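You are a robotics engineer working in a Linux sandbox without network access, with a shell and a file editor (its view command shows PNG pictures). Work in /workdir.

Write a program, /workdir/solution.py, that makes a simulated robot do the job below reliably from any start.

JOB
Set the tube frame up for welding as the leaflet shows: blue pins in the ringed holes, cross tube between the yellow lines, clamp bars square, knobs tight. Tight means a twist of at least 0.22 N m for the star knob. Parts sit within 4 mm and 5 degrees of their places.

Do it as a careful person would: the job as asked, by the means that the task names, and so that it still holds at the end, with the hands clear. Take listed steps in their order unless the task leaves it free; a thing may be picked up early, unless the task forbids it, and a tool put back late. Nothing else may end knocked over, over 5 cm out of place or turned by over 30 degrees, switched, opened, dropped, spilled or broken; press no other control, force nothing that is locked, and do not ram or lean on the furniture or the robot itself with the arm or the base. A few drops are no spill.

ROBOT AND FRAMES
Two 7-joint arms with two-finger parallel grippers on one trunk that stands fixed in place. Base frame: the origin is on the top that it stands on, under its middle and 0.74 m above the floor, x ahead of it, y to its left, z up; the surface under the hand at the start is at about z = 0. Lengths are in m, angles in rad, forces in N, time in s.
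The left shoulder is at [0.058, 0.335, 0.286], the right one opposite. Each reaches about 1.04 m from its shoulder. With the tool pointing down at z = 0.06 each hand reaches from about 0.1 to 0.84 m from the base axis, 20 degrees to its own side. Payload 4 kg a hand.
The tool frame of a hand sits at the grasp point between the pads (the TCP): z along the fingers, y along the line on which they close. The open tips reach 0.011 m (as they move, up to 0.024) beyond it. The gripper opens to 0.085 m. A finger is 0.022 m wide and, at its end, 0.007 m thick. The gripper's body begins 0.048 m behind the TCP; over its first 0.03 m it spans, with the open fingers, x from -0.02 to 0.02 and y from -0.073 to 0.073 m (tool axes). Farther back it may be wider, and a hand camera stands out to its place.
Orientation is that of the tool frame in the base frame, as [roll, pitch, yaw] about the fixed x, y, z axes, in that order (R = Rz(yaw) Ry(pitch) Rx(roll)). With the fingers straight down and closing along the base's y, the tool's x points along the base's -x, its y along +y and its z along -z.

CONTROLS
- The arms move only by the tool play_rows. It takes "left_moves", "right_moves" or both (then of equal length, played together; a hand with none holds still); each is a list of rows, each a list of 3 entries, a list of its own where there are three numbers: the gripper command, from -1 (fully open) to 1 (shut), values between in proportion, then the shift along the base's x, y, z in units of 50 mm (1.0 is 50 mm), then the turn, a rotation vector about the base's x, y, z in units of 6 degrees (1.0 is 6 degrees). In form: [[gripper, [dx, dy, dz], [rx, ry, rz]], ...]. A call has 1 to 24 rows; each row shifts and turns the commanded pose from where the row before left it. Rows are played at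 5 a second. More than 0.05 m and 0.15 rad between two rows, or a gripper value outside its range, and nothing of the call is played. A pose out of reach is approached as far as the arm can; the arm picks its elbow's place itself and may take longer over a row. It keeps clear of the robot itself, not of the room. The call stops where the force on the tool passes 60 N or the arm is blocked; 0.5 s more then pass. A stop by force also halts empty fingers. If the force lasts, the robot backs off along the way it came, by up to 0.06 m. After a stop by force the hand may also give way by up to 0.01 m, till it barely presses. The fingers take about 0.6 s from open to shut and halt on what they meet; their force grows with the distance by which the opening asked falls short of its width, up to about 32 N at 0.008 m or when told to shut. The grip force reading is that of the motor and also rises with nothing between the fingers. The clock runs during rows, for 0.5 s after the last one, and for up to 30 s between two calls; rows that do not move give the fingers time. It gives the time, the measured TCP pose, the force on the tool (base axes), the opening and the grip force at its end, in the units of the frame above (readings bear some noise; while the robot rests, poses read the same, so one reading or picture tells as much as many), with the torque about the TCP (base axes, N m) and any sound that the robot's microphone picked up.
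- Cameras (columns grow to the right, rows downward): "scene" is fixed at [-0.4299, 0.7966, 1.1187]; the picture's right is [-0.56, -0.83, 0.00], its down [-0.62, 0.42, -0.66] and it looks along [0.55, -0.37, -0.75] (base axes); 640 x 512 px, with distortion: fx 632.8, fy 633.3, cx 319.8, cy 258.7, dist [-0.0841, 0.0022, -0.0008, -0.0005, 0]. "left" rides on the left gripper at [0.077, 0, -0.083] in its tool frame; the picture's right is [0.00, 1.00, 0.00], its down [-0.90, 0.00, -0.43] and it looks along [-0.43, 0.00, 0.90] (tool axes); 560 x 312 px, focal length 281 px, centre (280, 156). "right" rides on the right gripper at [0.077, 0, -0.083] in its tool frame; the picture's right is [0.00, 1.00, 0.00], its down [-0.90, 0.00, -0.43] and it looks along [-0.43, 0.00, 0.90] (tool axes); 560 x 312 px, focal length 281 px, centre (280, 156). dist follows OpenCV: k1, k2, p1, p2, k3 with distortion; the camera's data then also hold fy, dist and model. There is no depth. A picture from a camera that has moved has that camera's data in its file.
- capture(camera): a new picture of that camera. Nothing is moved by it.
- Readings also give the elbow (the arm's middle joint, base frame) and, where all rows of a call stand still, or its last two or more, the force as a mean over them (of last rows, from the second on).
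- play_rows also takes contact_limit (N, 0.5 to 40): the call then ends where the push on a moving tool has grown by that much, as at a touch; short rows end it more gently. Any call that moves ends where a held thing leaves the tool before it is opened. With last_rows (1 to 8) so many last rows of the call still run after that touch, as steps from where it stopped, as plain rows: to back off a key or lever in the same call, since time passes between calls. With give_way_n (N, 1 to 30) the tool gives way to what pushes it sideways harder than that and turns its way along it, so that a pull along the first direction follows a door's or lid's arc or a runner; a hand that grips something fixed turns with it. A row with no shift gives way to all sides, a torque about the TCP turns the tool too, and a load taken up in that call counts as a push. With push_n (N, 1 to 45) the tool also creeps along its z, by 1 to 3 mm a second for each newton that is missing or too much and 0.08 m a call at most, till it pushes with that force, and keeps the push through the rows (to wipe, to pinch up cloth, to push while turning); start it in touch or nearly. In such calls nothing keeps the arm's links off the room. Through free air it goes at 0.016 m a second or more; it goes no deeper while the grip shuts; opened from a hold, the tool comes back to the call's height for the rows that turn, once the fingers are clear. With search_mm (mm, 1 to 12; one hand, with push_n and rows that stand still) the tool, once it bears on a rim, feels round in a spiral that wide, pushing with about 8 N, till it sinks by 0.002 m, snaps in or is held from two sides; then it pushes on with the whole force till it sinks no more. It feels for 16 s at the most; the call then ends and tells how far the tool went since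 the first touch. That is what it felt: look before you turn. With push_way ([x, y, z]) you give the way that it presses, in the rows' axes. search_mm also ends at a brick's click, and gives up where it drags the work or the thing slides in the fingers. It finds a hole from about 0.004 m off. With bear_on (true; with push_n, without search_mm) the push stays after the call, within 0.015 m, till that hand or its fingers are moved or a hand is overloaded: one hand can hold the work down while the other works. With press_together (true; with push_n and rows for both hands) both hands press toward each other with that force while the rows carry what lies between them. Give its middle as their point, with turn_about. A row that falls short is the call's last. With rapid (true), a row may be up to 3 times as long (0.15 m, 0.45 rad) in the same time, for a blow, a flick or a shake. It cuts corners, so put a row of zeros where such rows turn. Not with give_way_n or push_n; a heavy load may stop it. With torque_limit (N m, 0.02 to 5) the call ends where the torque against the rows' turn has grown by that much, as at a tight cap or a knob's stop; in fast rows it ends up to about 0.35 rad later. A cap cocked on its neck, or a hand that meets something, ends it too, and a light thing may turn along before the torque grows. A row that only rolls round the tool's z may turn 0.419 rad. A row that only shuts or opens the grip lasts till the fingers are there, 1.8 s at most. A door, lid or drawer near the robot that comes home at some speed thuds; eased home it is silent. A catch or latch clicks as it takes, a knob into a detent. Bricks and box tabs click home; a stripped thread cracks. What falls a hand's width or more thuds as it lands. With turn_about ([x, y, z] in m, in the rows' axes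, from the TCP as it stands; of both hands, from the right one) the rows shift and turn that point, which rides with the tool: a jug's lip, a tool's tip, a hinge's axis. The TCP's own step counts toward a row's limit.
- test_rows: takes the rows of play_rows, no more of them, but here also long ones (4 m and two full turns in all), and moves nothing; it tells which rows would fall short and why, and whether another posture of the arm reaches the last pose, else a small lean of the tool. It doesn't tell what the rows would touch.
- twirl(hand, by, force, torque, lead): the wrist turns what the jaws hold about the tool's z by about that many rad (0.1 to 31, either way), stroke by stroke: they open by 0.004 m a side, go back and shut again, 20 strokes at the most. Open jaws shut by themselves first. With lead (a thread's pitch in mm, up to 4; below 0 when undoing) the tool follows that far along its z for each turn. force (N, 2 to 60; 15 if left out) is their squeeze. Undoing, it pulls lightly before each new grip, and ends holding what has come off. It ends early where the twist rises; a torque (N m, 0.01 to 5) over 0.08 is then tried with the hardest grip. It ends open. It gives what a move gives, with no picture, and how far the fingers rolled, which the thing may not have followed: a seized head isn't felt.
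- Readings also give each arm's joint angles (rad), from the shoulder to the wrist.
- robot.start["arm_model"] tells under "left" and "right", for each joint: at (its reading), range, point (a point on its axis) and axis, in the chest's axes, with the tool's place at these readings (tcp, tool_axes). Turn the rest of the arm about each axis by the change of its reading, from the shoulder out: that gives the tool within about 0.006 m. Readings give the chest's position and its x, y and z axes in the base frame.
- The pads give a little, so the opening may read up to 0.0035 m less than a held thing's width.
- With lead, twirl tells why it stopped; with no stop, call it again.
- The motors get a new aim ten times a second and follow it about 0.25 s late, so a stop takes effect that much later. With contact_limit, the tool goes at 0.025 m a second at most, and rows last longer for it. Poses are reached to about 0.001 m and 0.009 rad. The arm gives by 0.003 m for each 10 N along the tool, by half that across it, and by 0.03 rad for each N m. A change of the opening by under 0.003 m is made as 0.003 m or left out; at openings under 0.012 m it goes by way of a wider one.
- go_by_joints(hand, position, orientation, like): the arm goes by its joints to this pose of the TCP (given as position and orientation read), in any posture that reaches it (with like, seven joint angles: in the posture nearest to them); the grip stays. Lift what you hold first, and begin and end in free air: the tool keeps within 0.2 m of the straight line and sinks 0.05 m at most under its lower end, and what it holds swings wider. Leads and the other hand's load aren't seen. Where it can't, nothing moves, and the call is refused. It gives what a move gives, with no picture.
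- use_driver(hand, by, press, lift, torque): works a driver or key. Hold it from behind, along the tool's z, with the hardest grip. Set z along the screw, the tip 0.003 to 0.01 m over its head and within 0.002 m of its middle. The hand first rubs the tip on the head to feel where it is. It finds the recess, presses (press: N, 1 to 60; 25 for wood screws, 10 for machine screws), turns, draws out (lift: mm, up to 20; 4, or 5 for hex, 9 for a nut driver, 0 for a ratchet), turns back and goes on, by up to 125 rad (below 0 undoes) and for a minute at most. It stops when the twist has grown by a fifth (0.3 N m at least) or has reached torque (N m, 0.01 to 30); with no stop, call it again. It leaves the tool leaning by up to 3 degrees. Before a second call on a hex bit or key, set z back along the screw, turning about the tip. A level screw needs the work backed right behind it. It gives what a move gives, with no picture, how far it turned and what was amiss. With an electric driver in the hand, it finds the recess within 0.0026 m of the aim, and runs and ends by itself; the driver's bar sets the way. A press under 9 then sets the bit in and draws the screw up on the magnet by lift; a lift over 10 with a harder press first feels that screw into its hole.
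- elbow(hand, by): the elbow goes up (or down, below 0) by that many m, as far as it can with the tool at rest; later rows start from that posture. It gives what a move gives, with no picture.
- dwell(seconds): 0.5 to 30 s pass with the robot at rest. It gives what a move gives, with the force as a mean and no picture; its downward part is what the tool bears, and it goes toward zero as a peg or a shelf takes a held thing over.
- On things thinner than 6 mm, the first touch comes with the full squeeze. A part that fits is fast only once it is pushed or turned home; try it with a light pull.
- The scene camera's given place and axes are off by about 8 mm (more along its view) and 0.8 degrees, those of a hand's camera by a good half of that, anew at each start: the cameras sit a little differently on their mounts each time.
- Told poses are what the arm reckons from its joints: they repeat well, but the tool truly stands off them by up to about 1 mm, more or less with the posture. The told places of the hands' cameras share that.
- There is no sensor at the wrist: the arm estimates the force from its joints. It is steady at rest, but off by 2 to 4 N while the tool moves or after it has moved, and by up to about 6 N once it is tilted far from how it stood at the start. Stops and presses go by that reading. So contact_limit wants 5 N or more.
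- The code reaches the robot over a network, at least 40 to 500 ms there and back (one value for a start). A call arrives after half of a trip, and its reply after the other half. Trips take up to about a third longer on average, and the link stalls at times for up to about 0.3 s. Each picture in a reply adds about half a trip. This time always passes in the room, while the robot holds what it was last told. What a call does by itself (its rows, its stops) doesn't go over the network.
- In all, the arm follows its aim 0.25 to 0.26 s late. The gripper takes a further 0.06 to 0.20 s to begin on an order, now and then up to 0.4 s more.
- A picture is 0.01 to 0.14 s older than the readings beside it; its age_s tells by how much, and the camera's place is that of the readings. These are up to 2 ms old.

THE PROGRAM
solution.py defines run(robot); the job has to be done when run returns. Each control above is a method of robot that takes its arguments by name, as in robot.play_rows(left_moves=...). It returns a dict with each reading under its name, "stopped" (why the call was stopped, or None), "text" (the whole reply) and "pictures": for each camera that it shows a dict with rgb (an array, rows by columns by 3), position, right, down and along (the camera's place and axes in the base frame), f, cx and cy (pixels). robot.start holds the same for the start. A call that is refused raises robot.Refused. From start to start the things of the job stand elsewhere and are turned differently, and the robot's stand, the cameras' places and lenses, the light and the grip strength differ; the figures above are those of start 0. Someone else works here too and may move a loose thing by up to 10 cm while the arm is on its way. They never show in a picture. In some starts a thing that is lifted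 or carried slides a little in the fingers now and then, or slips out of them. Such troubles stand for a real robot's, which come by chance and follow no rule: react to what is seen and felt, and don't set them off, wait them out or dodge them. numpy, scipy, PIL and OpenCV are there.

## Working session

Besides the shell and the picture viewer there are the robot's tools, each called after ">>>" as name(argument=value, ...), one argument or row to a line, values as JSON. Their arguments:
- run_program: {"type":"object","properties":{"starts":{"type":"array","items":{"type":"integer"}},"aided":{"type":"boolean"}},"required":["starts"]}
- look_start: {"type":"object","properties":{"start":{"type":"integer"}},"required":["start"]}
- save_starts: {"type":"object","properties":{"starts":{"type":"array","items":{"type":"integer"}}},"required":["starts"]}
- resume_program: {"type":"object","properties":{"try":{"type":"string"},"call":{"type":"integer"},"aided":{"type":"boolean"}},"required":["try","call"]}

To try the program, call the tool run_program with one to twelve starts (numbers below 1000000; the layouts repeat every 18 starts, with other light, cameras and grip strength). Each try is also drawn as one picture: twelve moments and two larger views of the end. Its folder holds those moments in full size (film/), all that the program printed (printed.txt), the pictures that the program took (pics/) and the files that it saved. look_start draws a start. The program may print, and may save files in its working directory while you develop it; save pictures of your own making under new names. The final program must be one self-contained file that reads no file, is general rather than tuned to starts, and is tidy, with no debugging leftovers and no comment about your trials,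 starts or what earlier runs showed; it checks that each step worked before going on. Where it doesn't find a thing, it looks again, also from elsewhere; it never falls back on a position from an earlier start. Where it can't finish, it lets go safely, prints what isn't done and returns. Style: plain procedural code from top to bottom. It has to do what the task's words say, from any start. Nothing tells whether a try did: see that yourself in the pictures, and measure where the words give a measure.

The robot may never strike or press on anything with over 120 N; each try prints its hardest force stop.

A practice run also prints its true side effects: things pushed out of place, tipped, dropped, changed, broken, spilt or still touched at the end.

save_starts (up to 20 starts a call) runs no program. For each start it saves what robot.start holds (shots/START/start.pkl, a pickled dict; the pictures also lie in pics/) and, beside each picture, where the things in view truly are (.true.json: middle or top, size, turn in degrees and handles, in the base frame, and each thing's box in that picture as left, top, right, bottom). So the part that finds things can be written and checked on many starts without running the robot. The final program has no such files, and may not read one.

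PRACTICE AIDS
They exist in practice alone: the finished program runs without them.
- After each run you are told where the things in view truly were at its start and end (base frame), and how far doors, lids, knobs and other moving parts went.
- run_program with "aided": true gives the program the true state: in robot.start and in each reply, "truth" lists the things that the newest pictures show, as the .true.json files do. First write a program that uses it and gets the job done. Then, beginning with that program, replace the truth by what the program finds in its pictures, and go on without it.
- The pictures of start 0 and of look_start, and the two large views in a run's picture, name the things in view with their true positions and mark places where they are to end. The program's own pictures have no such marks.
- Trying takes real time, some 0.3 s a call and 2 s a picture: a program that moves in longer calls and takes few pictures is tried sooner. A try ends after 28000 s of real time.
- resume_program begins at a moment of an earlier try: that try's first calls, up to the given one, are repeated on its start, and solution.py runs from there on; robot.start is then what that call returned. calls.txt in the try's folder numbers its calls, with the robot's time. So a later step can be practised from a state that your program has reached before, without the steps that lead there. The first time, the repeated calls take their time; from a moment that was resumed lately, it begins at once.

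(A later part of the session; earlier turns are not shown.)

View /workdir/view/sheet0.png

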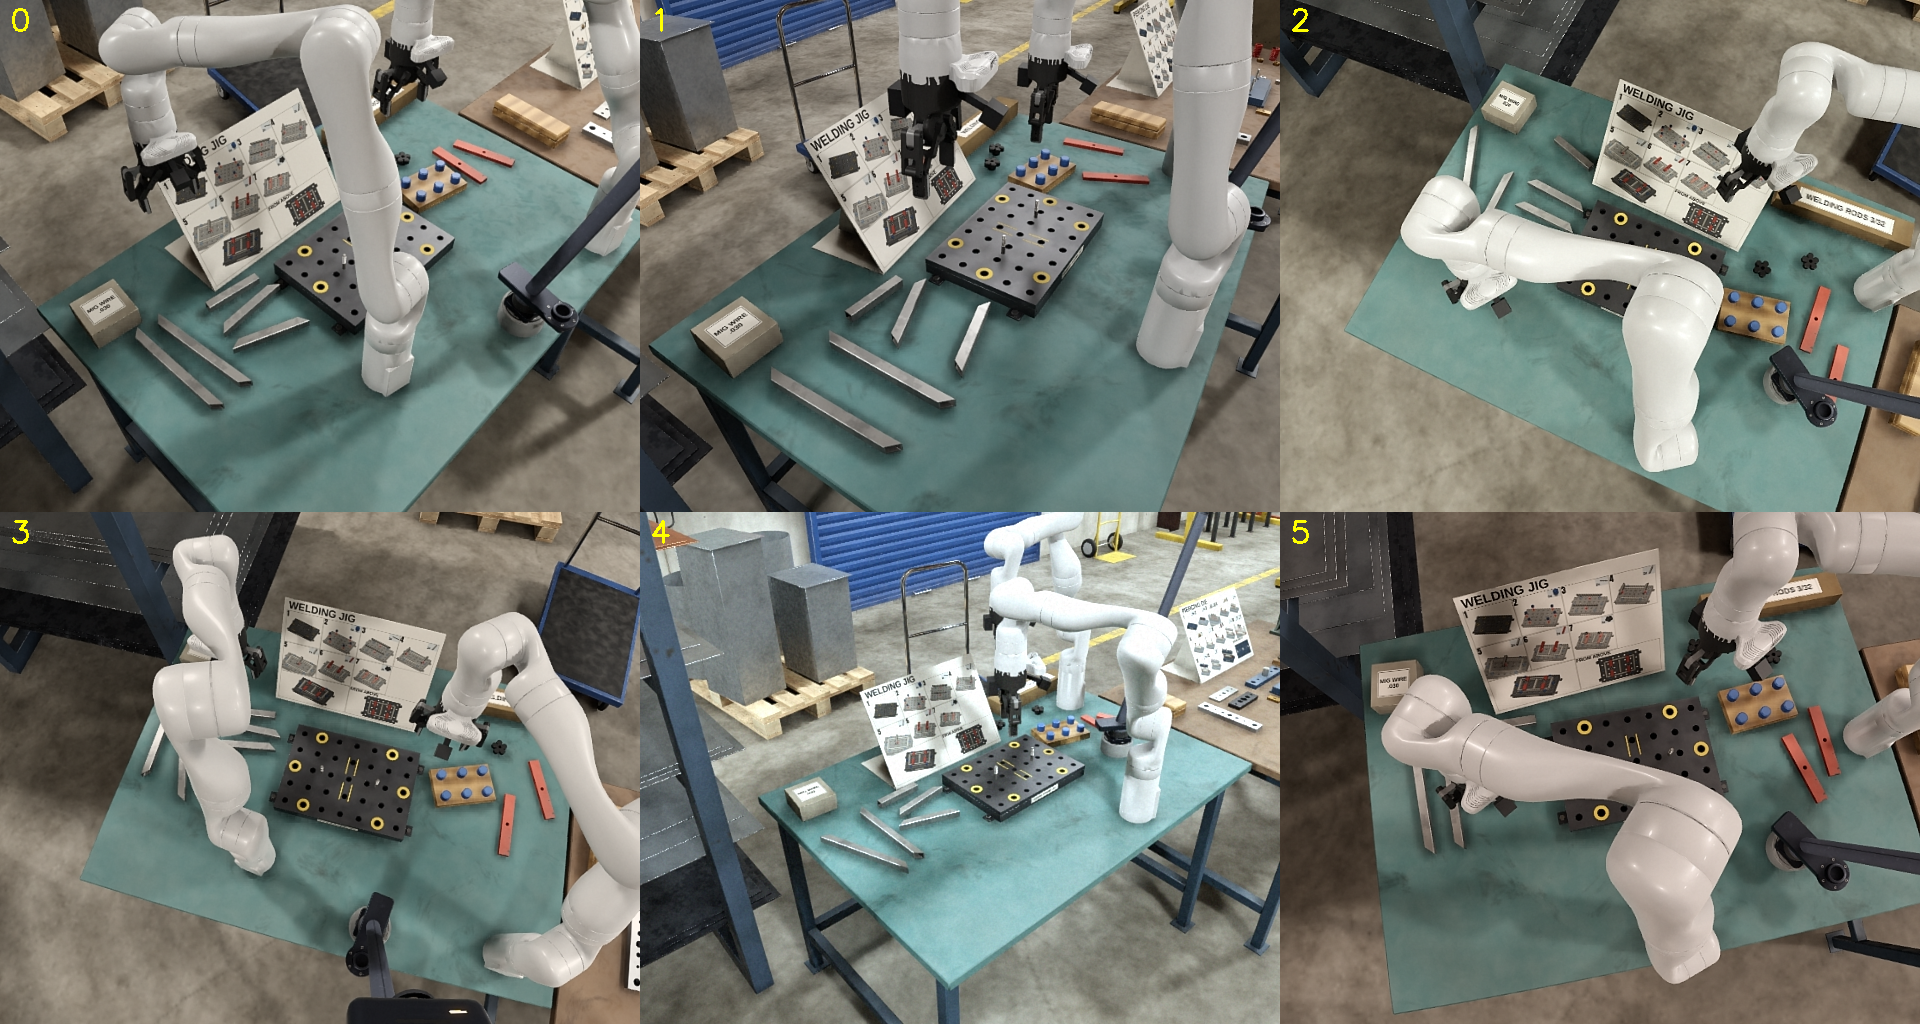

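View /workdir/view/sheet1.png

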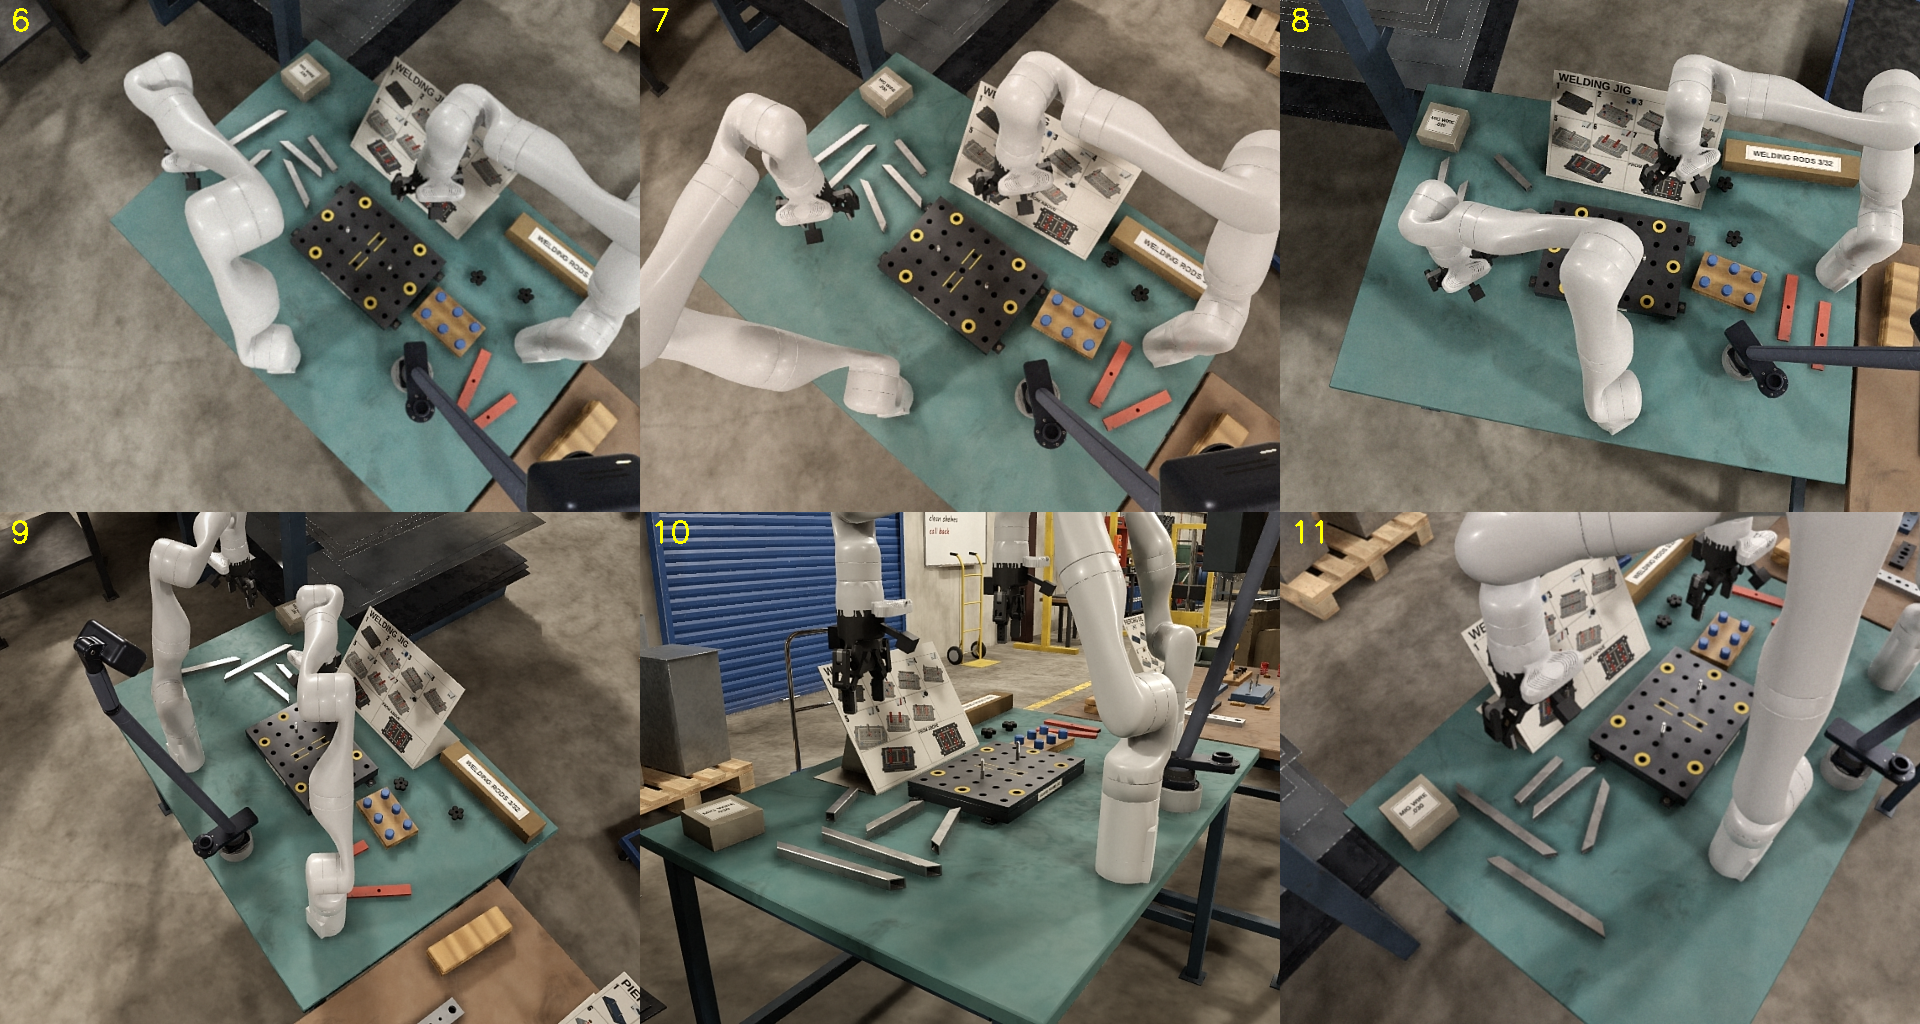

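View /workdir/view/sheet2.png

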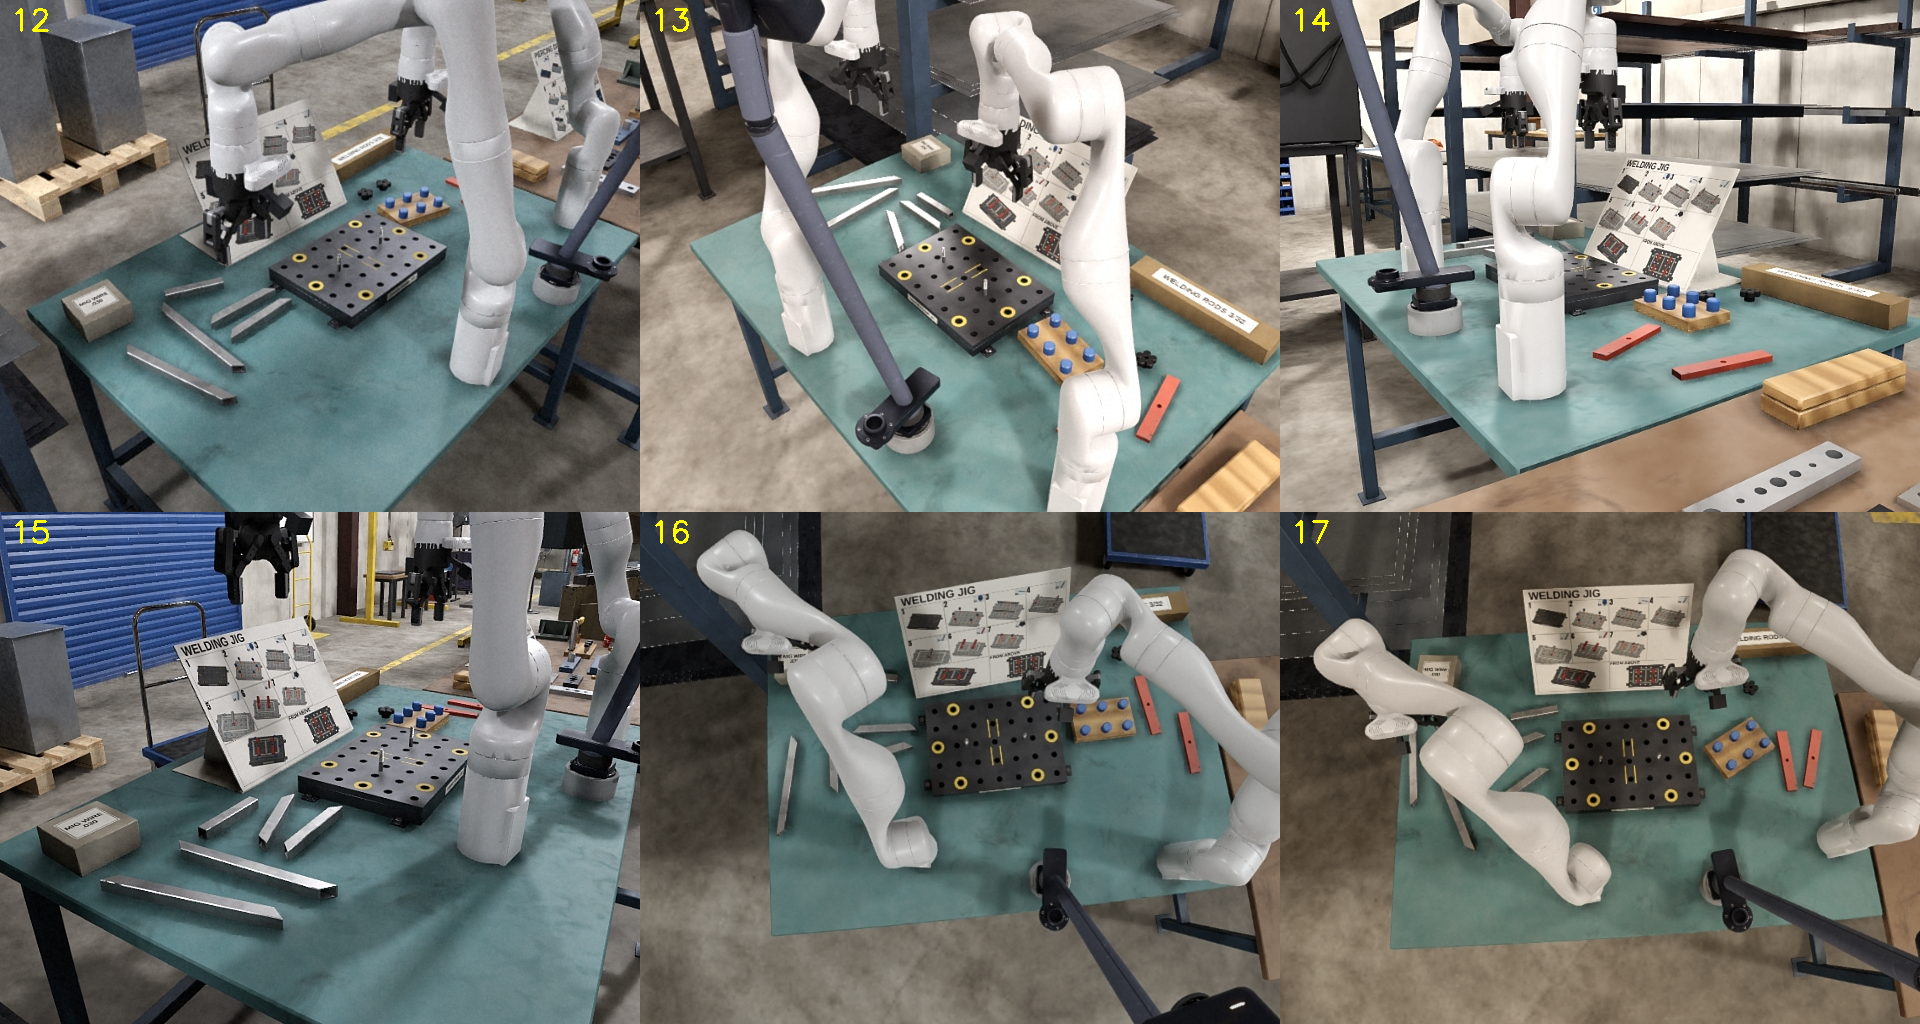

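```bash
cd /workdir; cat > dev/base0.py <<'E'
import numpy as np, cv2, pickle, json
from scipy.spatial.transform import Rotation as Rot
S={}
def upd(r):
    S['r']=r
    return r
def pose(h):
    r=S['r']
    return np.array(r[h+'_position']), Rot.from_euler('xyz',r[h+'_orientation']).as_matrix()
def down(yaw,pitch=0):
    return Rot.from_euler('z',yaw).as_matrix()@Rot.from_euler('y',-pitch).as_matrix()@np.diag([-1.,1,-1])
def move(robot,h,p,R,g=-1,step=0.04,**kw):
    p0,R0=pose(h)
    d=np.array(p)-p0; w=Rot.from_matrix(R@R0.T).as_rotvec()
    n=max(1,int(np.ceil(max(np.linalg.norm(d)/step,np.linalg.norm(w)/0.14))))
    rows=[[g,list(d/n/0.05),list(w/n/np.radians(6))]]*n
    while rows:
        r=upd(robot.play_rows(**{h+'_moves':rows[:24]},**kw)); rows=rows[24:]
        if r['stopped']: print('stopped',r['stopped']); break
    return r
def camto(robot,h,c,R,g=-1):
    return move(robot,h,np.array(c)-R@np.array([0.077,0,-0.083]),R,g)
def lookat(robot,h,pt,dist,R,g=-1):
    along=R@np.array([-0.4307,0,0.9025])
    return camto(robot,h,np.array(pt)-dist*along,R,g)
def snap(robot,h,name):
    r=robot.capture(camera=h)
    pickle.dump(r,open(name+'.pkl','wb'))
    return r
E
cat dev/base0.py > solution.py; cat >> solution.py <<'E'
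def run(robot):
    upd(robot.start)
    print(robot.start.get('truth'))
    h='right'
    yaw=np.radians(-4)
    R=down(yaw,np.radians(30))
    ex=np.array([np.cos(yaw),np.sin(yaw),0]); ey=np.array([-ex[1],ex[0],0])
    c=np.array([0.667,0.071,0])
    r=lookat(robot,h,c+ex*(-0.02)+[0,0,0.14],0.33,R); print(r['text']); print(r.keys(), r['pictures'].keys())
    snap(robot,h,'L0')
    k=1
    for z,x in ((0.21,0.03),(0.13,-0.02),(0.06,-0.06)):
        for y in (0.11,0,-0.11):
            r=lookat(robot,h,c+ex*x+ey*y+[0,0,z+0.02],0.18,R)
            print(r['t'],r['right_position'],r['right_force'])
            snap(robot,h,'L%d'%k);k+=1
    p,_=pose(h)
    move(robot,h,p+[-0.05,0,0.15],down(yaw))
    for k,(pt,d) in enumerate([((0.4,0.1,0.04),0.36),((0.4,0.18,0.04),0.22),((0.4,0.02,0.04),0.22),((0.38,-0.17,0.03),0.2),((0.486,-0.152,0.02),0.16)]):
        r=lookat(robot,h,pt,d,down(yaw,np.radians(-25) if k==0 else 0)); r=snap(robot,h,'P%d'%k); print(r['text']); print(r.get('truth'))
E
```

```text
(no output)
```

>>> run_program(
  starts=[9],
  aided=true,
)

```text
start 9: the program ran to its end; ended at 38 s after 31 calls; force stops 0; side effects: none; picture: runs/003_start9/film.png
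truly, at the start (base frame, m): stop pin middle [0.362, -0.144, 0.025], turned -100.0 degrees; stop pin middle [0.352, -0.201, 0.025], turned -100.0 degrees; stop pin middle [0.342, -0.258, 0.025], turned -100.0 degrees; stop pin middle [0.421, -0.155, 0.025], turned -100.0 degrees; stop pin middle [0.411, -0.212, 0.025], turned -100.0 degrees; stop pin middle [0.401, -0.269, 0.025], turned -100.0 degrees; long mitred tube middle [0.458, 0.52, 0.01], turned -5.0 degrees; short mitred tube middle [0.429, 0.396, 0.01], turned -85.0 degrees; clamp bar middle [0.197, -0.216, 0.005], turned -100.0 degrees; long mitred tube middle [0.294, 0.62, 0.01], turned -22.0 degrees; short mitred tube middle [0.497, 0.379, 0.01], turned -95.0 degrees; clamp bar middle [0.215, -0.358, 0.005], turned -127.0 degrees; cross tube middle [0.627, 0.373, 0.01], turned -67.0 degrees; star knob middle [0.486, -0.152, 0.012], turned -177.0 degrees; star knob middle [0.54, -0.327, 0.012], turned -157.0 degrees; leaflet middle [0.667, 0.071, 0.133], turned -94.0 degrees
truly, at the end (base frame, m): stop pin middle [0.352, -0.201, 0.025], turned -100.0 degrees; stop pin middle [0.342, -0.258, 0.025], turned -100.0 degrees; stop pin middle [0.421, -0.155, 0.025], turned -100.0 degrees; stop pin middle [0.411, -0.212, 0.025], turned -100.0 degrees; stop pin middle [0.401, -0.269, 0.025], turned -100.0 degrees; long mitred tube middle [0.458, 0.52, 0.01], turned -5.0 degrees; short mitred tube middle [0.429, 0.396, 0.01], turned -85.0 degrees; clamp bar middle [0.197, -0.216, 0.005], turned -100.0 degrees; long mitred tube middle [0.294, 0.62, 0.01], turned -22.0 degrees; short mitred tube middle [0.497, 0.379, 0.01], turned -95.0 degrees; clamp bar middle [0.215, -0.358, 0.005], turned -127.0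 degrees; cross tube middle [0.627, 0.373, 0.01], turned -67.0 degrees; star knob middle [0.486, -0.152, 0.012], turned -177.0 degrees; star knob middle [0.54, -0.327, 0.012], turned -157.0 degrees; beech pin block middle [0.382, -0.207, 0.011], turned -100.0 degrees; welding rod pack middle [0.669, -0.34, 0.025], turned -93.0 degrees
044, 0.024], 'yaw': -157.0, 'tilt': 0, 'foot_top_z': [0.0, 0.024]}, {'name': 'beech pin block', 'centre': [0.382, -0.207, 0.011], 'size': [0.165, 0.105, 0.022], 'yaw': -100.0, 'tilt': 0, 'foot_top_z': [0.0, 0.022]}]
taken
[{'name': 'stop pin', 'centre': [0.362, -0.144, 0.025], 'size': [0.025, 0.025, 0.038], 'yaw': -100.0, 'tilt': 0, 'foot_top_z': [0.006, 0.044]}, {'name': 'stop pin', 'centre': [0.352, -0.201, 0.025], 'size': [0.025, 0.025, 0.038], 'yaw': -100.0, 'tilt': 0, 'foot_top_z': [0.006, 0.044]}, {'name': 'stop pin', 'centre': [0.342, -0.258, 0.025], 'size': [0.025, 0.025, 0.038], 'yaw': -100.0, 'tilt': 0, 'foot_top_z': [0.006, 0.044]}, {'name': 'stop pin', 'centre': [0.421, -0.155, 0.025], 'size': [0.025, 0.025, 0.038], 'yaw': -100.0, 'tilt': 0, 'foot_top_z': [0.006, 0.044]}, {'name': 'stop pin', 'centre': [0.411, -0.212, 0.025], 'size': [0.025, 0.025, 0.038], 'yaw': -100.0, 'tilt': 0, 'foot_top_z': [0.006, 0.044]}, {'name': 'stop pin', 'centre': [0.401, -0.269, 0.025], 'size': [0.025, 0.025, 0.038], 'yaw': -100.0, 'tilt': 0, 'foot_top_z': [0.006, 0.044]}, {'name': 'long mitred tube', 'centre': [0.458, 0.52, 0.01], 'size': [0.273, 0.02, 0.02], 'yaw': -5.0, 'tilt': 0, 'foot_top_z': [0.0, 0.02]}, {'name': 'short mitred tube', 'centre': [0.429, 0.396, 0.01], 'size': [0.173, 0.02, 0.02], 'yaw': -85.0, 'tilt': 0, 'foot_top_z': [0.0, 0.02]}, {'name': 'clamp bar', 'centre': [0.197, -0.216, 0.005], 'size': [0.028, 0.172, 0.01], 'yaw': -100.0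, 'tilt': 0, 'foot_top_z': [0.0, 0.01]}, {'name': 'long mitred tube', 'centre': [0.294, 0.62, 0.01], 'size': [0.273, 0.02, 0.02], 'yaw': -22.0, 'tilt': 0, 'foot_top_z': [0.0, 0.02]}, {'name': 'short mitred tube', 'centre': [0.497, 0.379, 0.01], 'size': [0.173, 0.02, 0.02], 'yaw': -95.0, 'tilt': 0, 'foot_top_z': [0.0, 0.02]}, {'name': 'clamp bar', 'centre': [0.215, -0.358, 0.005], 'size': [0.028, 0.172, 0.01], 'yaw': -127.0, 'tilt': 0, 'foot_top_z': [0.0, 0.01]}, {'name': 'cross tube', 'centre': [0.627, 0.373, 0.01], 'size': [0.132, 0.02, 0.02], 'yaw': -67.0, 'tilt': 0, 'foot_top_z': [0.0, 0.02]}, {'name': 'star knob', 'centre': [0.486, -0.152, 0.012], 'size': [0.042, 0.044, 0.024], 'yaw': -177.0, 'tilt': 0, 'foot_top_z': [0.0, 0.024]}, {'name': 'star knob', 'centre': [0.54, -0.327, 0.012], 'size': [0.042, 0.044, 0.024], 'yaw': -157.0, 'tilt': 0, 'foot_top_z': [0.0, 0.024]}, {'name': 'beech pin block', 'centre': [0.382, -0.207, 0.011], 'size': [0.165, 0.105, 0.022], 'yaw': -100.0, 'tilt': 0, 'foot_top_z': [0.0, 0.022]}]
```

```bash
cd /workdir; ls -R runs/003_start9 | head -120; head -c 9000 runs/003_start9/printed.txt | tail -c 6000; cat runs/003_start9/calls.txt | head -10
```

```text
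runs/003_start9:
L0.pkl
L1.pkl
L2.pkl
L3.pkl
L4.pkl
L5.pkl
L6.pkl
L7.pkl
L8.pkl
L9.pkl
P0.pkl
P1.pkl
P2.pkl
P3.pkl
P4.pkl
calls.txt
film
film.png
pics
printed.txt
solution.py

runs/003_start9/film:
00_0s.png
01_8s.png
02_8s.png
03_13s.png
04_20s.png
05_20s.png
06_27s.png
07_27s.png
08_33s.png
09_38s.png
10_38s.png
11_38s.png

runs/003_start9/pics:
000_left.json
000_left.png
000_right.json
000_right.png
000_scene.json
000_scene.png
002_right.json
002_right.png
004_right.json
004_right.png
007_right.json
007_right.png
009_right.json
009_right.png
012_right.json
012_right.png
014_right.json
014_right.png
016_right.json
016_right.png
019_right.json
019_right.png
021_right.json
021_right.png
023_right.json
023_right.png
027_right.json
027_right.png
029_right.json
029_right.png
032_right.json
032_right.png
034_right.json
034_right.png
036_right.json
036_right.png
0, 0.0], [0.0, 1.0, 0.0], [0.0, 0.0, 1.0]]
dict_keys(['stopped', 'text', 't', 'left_position', 'left_orientation', 'left_force', 'left_ft_torque', 'left_finger_gap', 'left_finger_force', 'left_joint angles', 'left_elbow', 'right_position', 'right_orientation', 'right_force', 'right_ft_torque', 'right_finger_gap', 'right_finger_force', 'right_joint angles', 'right_elbow', "right joints allow a turn about the tool's z of", 'chest position', 'chest axes', 'truth', 'pictures']) dict_keys([])
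4.7 [0.657, 0.177, 0.2977] [0.8, 0.6, 0.1]
7.7 [0.6564, 0.0722, 0.2986] [0.9, 1.0, -0.9]
9.6 [0.6499, -0.0387, 0.2986] [0.9, 1.3, -0.8]
12.8 [0.6153, 0.1846, 0.2199] [1.3, 0.2, -0.5]
15.3 [0.6063, 0.0749, 0.218] [1.9, 0.4, -0.5]
17.0 [0.5989, -0.0345, 0.2182] [0.0, 2.0, -0.5]
20.1 [0.5755, 0.1873, 0.1498] [1.5, 0.0, 0.0]
21.9 [0.5665, 0.0786, 0.1488] [2.5, -0.5, -0.5]
24.3 [0.5598, -0.0309, 0.147] [0.7, 0.1, 0.6]
taken
[{'name': 'stop pin', 'centre': [0.362, -0.144, 0.025], 'size': [0.025, 0.025, 0.038], 'yaw': -100.0, 'tilt': 0, 'foot_top_z': [0.006, 0.044]}, {'name': 'stop pin', 'centre': [0.352, -0.201, 0.025], 'size': [0.025, 0.025, 0.038], 'yaw': -100.0, 'tilt': 0, 'foot_top_z': [0.006, 0.044]}, {'name': 'stop pin', 'centre': [0.342, -0.258, 0.025], 'size': [0.025, 0.025, 0.038], 'yaw': -100.0, 'tilt': 0, 'foot_top_z': [0.006, 0.044]}, {'name': 'stop pin', 'centre': [0.421, -0.155, 0.025], 'size': [0.025, 0.025, 0.038], 'yaw': -100.0, 'tilt': 0, 'foot_top_z': [0.006, 0.044]}, {'name': 'stop pin', 'centre': [0.411, -0.212, 0.025], 'size': [0.025, 0.025, 0.038], 'yaw': -100.0, 'tilt': 0, 'foot_top_z': [0.006, 0.044]}, {'name': 'stop pin', 'centre': [0.401, -0.269, 0.025], 'size': [0.025, 0.025, 0.038], 'yaw': -100.0, 'tilt': 0, 'foot_top_z': [0.006, 0.044]}, {'name': 'long mitred tube', 'centre': [0.458, 0.52, 0.01], 'size': [0.273, 0.02, 0.02], 'yaw': -5.0, 'tilt': 0, 'foot_top_z': [0.0, 0.02]}, {'name': 'short mitred tube', 'centre': [0.429, 0.396, 0.01], 'size': [0.173, 0.02, 0.02], 'yaw': -85.0, 'tilt': 0, 'foot_top_z': [0.0, 0.02]}, {'name': 'clamp bar', 'centre': [0.197, -0.216, 0.005], 'size': [0.028, 0.172, 0.01], 'yaw': -100.0, 'tilt': 0, 'foot_top_z': [0.0, 0.01]}, {'name': 'long mitred tube', 'centre': [0.294, 0.62, 0.01], 'size': [0.273, 0.02, 0.02], 'yaw':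 -22.0, 'tilt': 0, 'foot_top_z': [0.0, 0.02]}, {'name': 'short mitred tube', 'centre': [0.497, 0.379, 0.01], 'size': [0.173, 0.02, 0.02], 'yaw': -95.0, 'tilt': 0, 'foot_top_z': [0.0, 0.02]}, {'name': 'clamp bar', 'centre': [0.215, -0.358, 0.005], 'size': [0.028, 0.172, 0.01], 'yaw': -127.0, 'tilt': 0, 'foot_top_z': [0.0, 0.01]}, {'name': 'cross tube', 'centre': [0.627, 0.373, 0.01], 'size': [0.132, 0.02, 0.02], 'yaw': -67.0, 'tilt': 0, 'foot_top_z': [0.0, 0.02]}, {'name': 'star knob', 'centre': [0.486, -0.152, 0.012], 'size': [0.042, 0.044, 0.024], 'yaw': -177.0, 'tilt': 0, 'foot_top_z': [0.0, 0.024]}, {'name': 'star knob', 'centre': [0.54, -0.327, 0.012], 'size': [0.042, 0.044, 0.024], 'yaw': -157.0, 'tilt': 0, 'foot_top_z': [0.0, 0.024]}, {'name': 'leaflet', 'centre': [0.667, 0.071, 0.133], 'size': [0.42, 0.193, 0.265], 'yaw': -94.0, 'tilt': 0, 'foot_top_z': [0.0, 0.265]}]
taken
[{'name': 'stop pin', 'centre': [0.362, -0.144, 0.025], 'size': [0.025, 0.025, 0.038], 'yaw': -100.0, 'tilt': 0, 'foot_top_z': [0.006, 0.044]}, {'name': 'stop pin', 'centre': [0.352, -0.201, 0.025], 'size': [0.025, 0.025, 0.038], 'yaw': -100.0, 'tilt': 0, 'foot_top_z': [0.006, 0.044]}, {'name': 'stop pin', 'centre': [0.342, -0.258, 0.025], 'size': [0.025, 0.025, 0.038], 'yaw': -100.0, 'tilt': 0, 'foot_top_z': [0.006, 0.044]}, {'name': 'stop pin', 'centre': [0.421, -0.155, 0.025], 'size': [0.025, 0.025, 0.038], 'yaw': -100.0, 'tilt': 0, 'foot_top_z': [0.006, 0.044]}, {'name': 'stop pin', 'centre': [0.411, -0.212, 0.025], 'size': [0.025, 0.025, 0.038], 'yaw': -100.0, 'tilt': 0, 'foot_top_z': [0.006, 0.044]}, {'name': 'stop pin', 'centre': [0.401, -0.269, 0.025], 'size': [0.025, 0.025, 0.038], 'yaw': -100.0, 'tilt': 0, 'foot_top_z': [0.006, 0.044]}, {'name': 'long mitred tube', 'centre': [0.458, 0.52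, 0.01], 'size': [0.273, 0.02, 0.02], 'yaw': -5.0, 'tilt': 0, 'foot_top_z': [0.0, 0.02]}, {'name': 'short mitred tube', 'centre': [0.429, 0.396, 0.01], 'size': [0.173, 0.02, 0.02], 'yaw': -85.0, 'tilt': 0, 'foot_top_z': [0.0, 0.02]}, {'name': 'clamp bar', 'centre': [0.197, -0.216, 0.005], 'size': [0.028, 0.172, 0.01], 'yaw': -100.0, 'tilt': 0, 'foot_top_z': [0.0, 0.01]}, {'name': 'long mitred tube', 'centre': [0.294, 0.62, 0.01], 'size': [0.273, 0.02, 0.02], 'yaw': -22.0, 'tilt': 0, 'foot_top_z': [0.0, 0.02]}, {'name': 'short mitred tube', 'centre': [0.497, 0.379, 0.01], 'size': [0.173, 0.02, 0.02], 'yaw': -95.0, 'tilt': 0, 'foot_top_z': [0.0, 0.02]}, {'name': 'clamp bar', 'centre': [0.215, -0.358, 0.005], 'size': [0.028, 0.172, 0.01], 'yaw': -127.0, 'tilt': 0, 'foot_top_z': [0.0, 0.01]}, {'name': 'cross tube', 'centre': [0.627, 0.373, 0.01], 'size': [0.132, 0.02, 0.02], 'yaw': -67.0, 'tilt': 0, 'foot_top_z': [0.0, 0.02]}, {'name': 'star knob', 'centre': [0.486, -0.152, 0.012], 'size': [0.042, 0.044, 0.024], 'yaw': -177.0, 'tilt': 0, 'foot_top_z': [0.0, 0.024]}, {'name': 'star knob', 'centre': [0.54, -0.327, 0.012], 'size': [0.042, 0.044, 0.024], 'yaw': -157.0, 'tilt': 0, 'foot_top_z': [0.0, 0.024]}, {'name': 'leaflet', 'centre': [0.667, 0.071, 0.133], 'size': [0.42, 0.193, 0.265], 'yaw': -94.0, 'tilt': 0, 'foot_top_z': [0.0, 0.265]}]
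taken
[{'name': 'stop pin', 'centre': [0.362, -0.144, 0.025], 'size': [0.025, 0.025, 0.038], 'yaw': -100.0, 'tilt': 0, 'foot_top_z': [0.006, 0.044]}, {'name': 'stop pin', 'centre': [0.352, -0.201, 0.025], 'size': [0.025, 0.025, 0.038], 'yaw': -100.0, 'tilt': 0, 'foot_top_z': [0.006, 0.044]}, {'name': 'stop pin', 'centre': [0.342, -0.258, 0.025], 'size': [0.025, 0.025, 0.038], 'yaw': -100.0, 'tilt': 0, 'foot_top_z': [0.006, 0.044]}, {'name': 'stop pin', 'centre': [0.421, -0.155, 0.025], 'size': [0.025, 0.025, 0.038], 'yaw': -100.0, 'tilt':1 1.6 s play_rows
2 1.9 s capture
3 4.7 s play_rows
4 4.9 s capture
5 7.7 s play_rows
6 7.9 s capture
7 9.6 s play_rows
8 9.8 s capture
9 12.8 s play_rows
10 13.1 s capture
```

View /workdir/runs/003_start9/film.png

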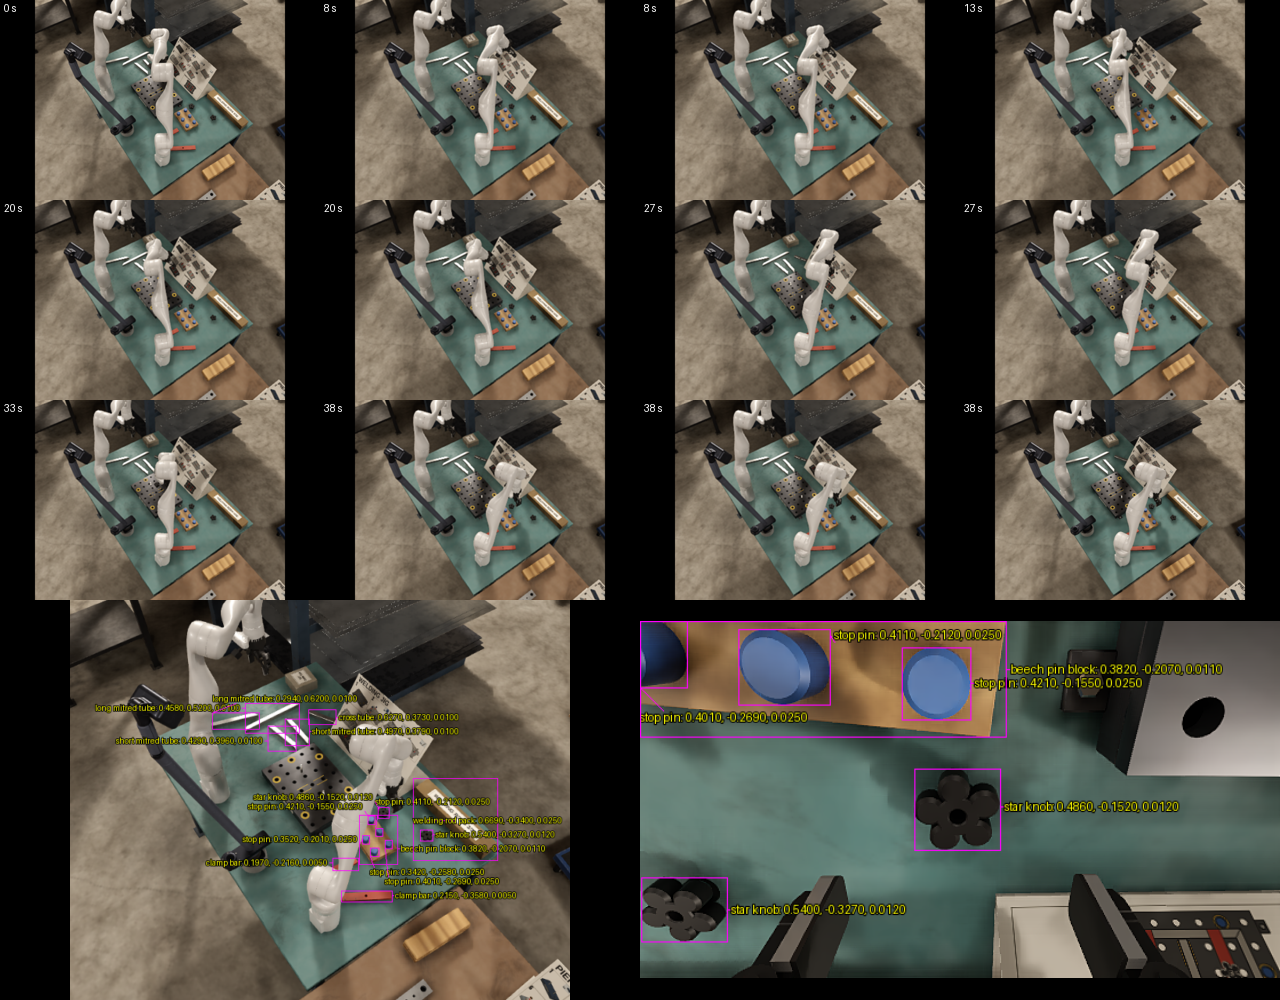

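```bash
cd /workdir; grep -v "^\[{" runs/003_start9/printed.txt | head -24 | cut -c1-250; python3 -c "
import pickle,cv2,numpy as np
def L(n): return pickle.load(open(f'runs/003_start9/{n}.pkl','rb'))['pictures']['right']['rgb'][::-1,::-1,::-1]
cv2.imwrite('view/leaf.png',np.vstack([np.hstack([L('L%d'%(1+3*i+j)) for j in range(3)]) for i in range(3)]))
cv2.imwrite('view/P.png',np.vstack([np.hstack([L('L0'),L('P0'),L('P1')]),np.hstack([L('P2'),L('P3'),L('P4')])]))
"
```

```text
t: 1.6
left_position: [0.4124, 0.4877, 0.3421]
left_orientation: [-3.141, 0.0, 3.14]
left_force: [-0.1, -0.1, 0.0]
left_ft_torque: [0.01, 0.0, 0.01]
left_finger_gap: 0.0851
left_finger_force: 0.0
left_joint angles: [0.295, 0.225, 0.916, 1.567, -0.18, 1.436, -2.508]
left_elbow: [0.157, 0.309, 0.695]
right_position: [0.4837, 0.0844, 0.2932]
right_orientation: [3.142, 0.523, 3.073]
right_force: [0.9, 0.3, -0.2]
right_ft_torque: [-0.29, 0.38, 0.04]
right_finger_gap: 0.0851
right_finger_force: 0.1
right_joint angles: [1.1, 0.503, 0.155, 1.372, 0.435, 1.037, 1.922]
right_elbow: [0.1569, -0.1509, 0.6541]
right joints allow a turn about the tool's z of: [5.934, -1.222]
chest position: [-0.0001, 0.0001, 0.2858]
chest axes: [[1.0, 0.0, 0.0], [0.0, 1.0, 0.0], [0.0, 0.0, 1.0]]
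dict_keys(['stopped', 'text', 't', 'left_position', 'left_orientation', 'left_force', 'left_ft_torque', 'left_finger_gap', 'left_finger_force', 'left_joint angles', 'left_elbow', 'right_position', 'right_orientation', 'right_force', 'right_ft_torque'
4.7 [0.657, 0.177, 0.2977] [0.8, 0.6, 0.1]
7.7 [0.6564, 0.0722, 0.2986] [0.9, 1.0, -0.9]
9.6 [0.6499, -0.0387, 0.2986] [0.9, 1.3, -0.8]
```

View /workdir/view/leaf.png

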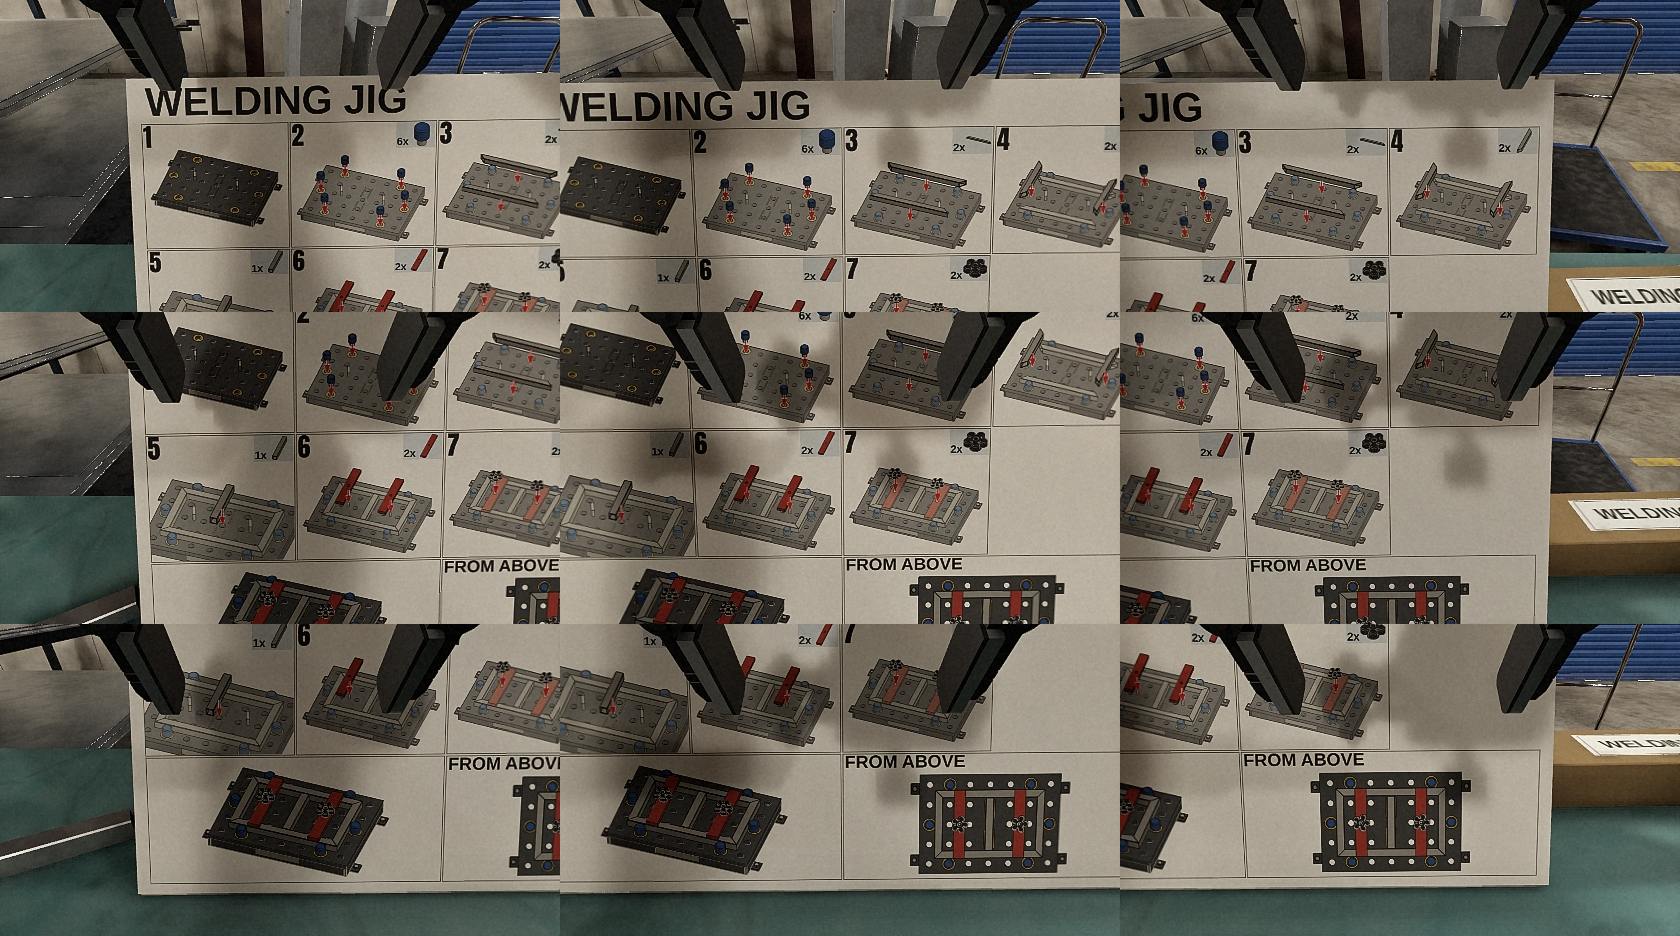

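View /workdir/view/P.png

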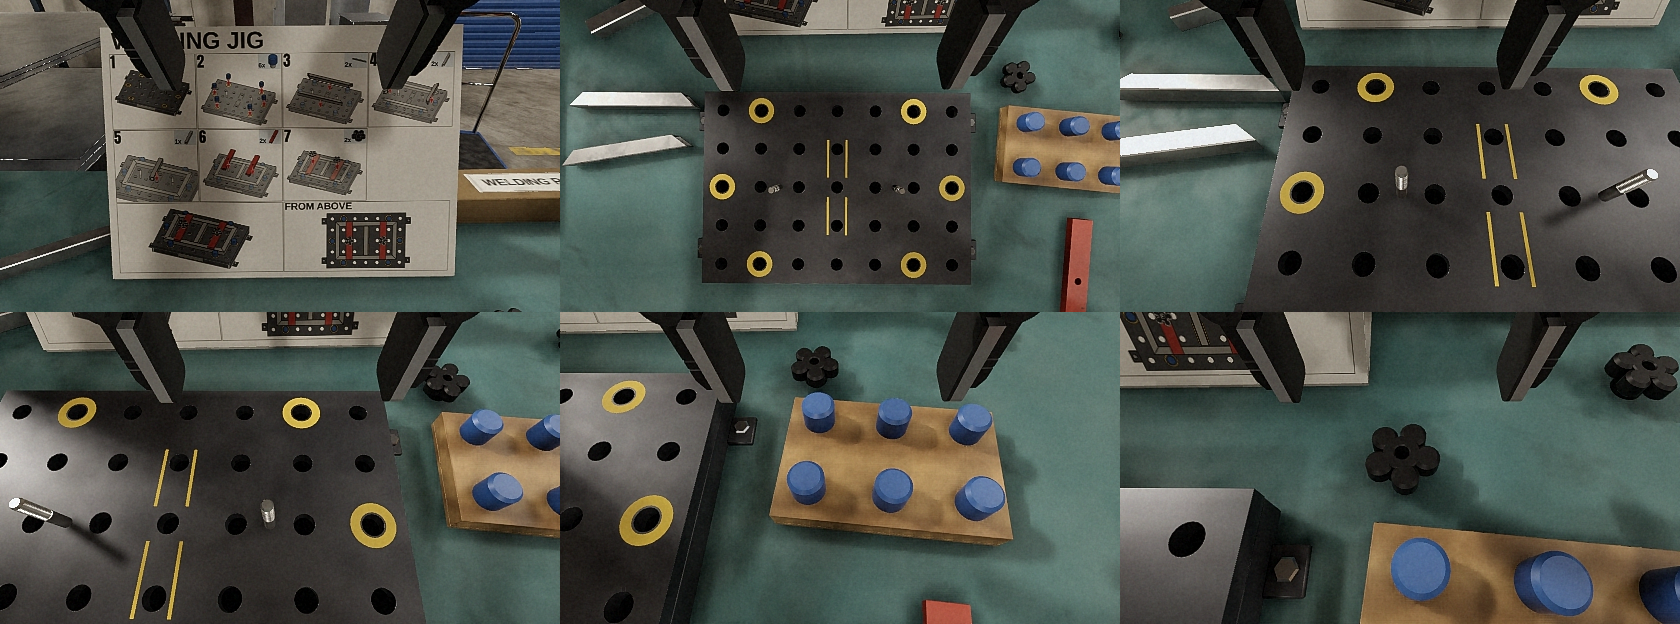

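```bash
cd /workdir; python3 -c "
import pickle,cv2,numpy as np
im=cv2.imread('view/leaf.png')
def c(x,y,w,h,s): 
    a=cv2.resize(im[y:y+h,x:x+w],None,fx=s,fy=s,interpolation=cv2.INTER_CUBIC)
    return np.clip(255*(a/255.)**0.7*1.1,0,255).astype(np.uint8)
cv2.imwrite('view/leafz.png',np.vstack([np.hstack([c(1300,762,180,120,4),c(200,760,200,120,4)]),np.hstack([c(690,125,380,130,4)])]))
"
```

```text
(no output)
```

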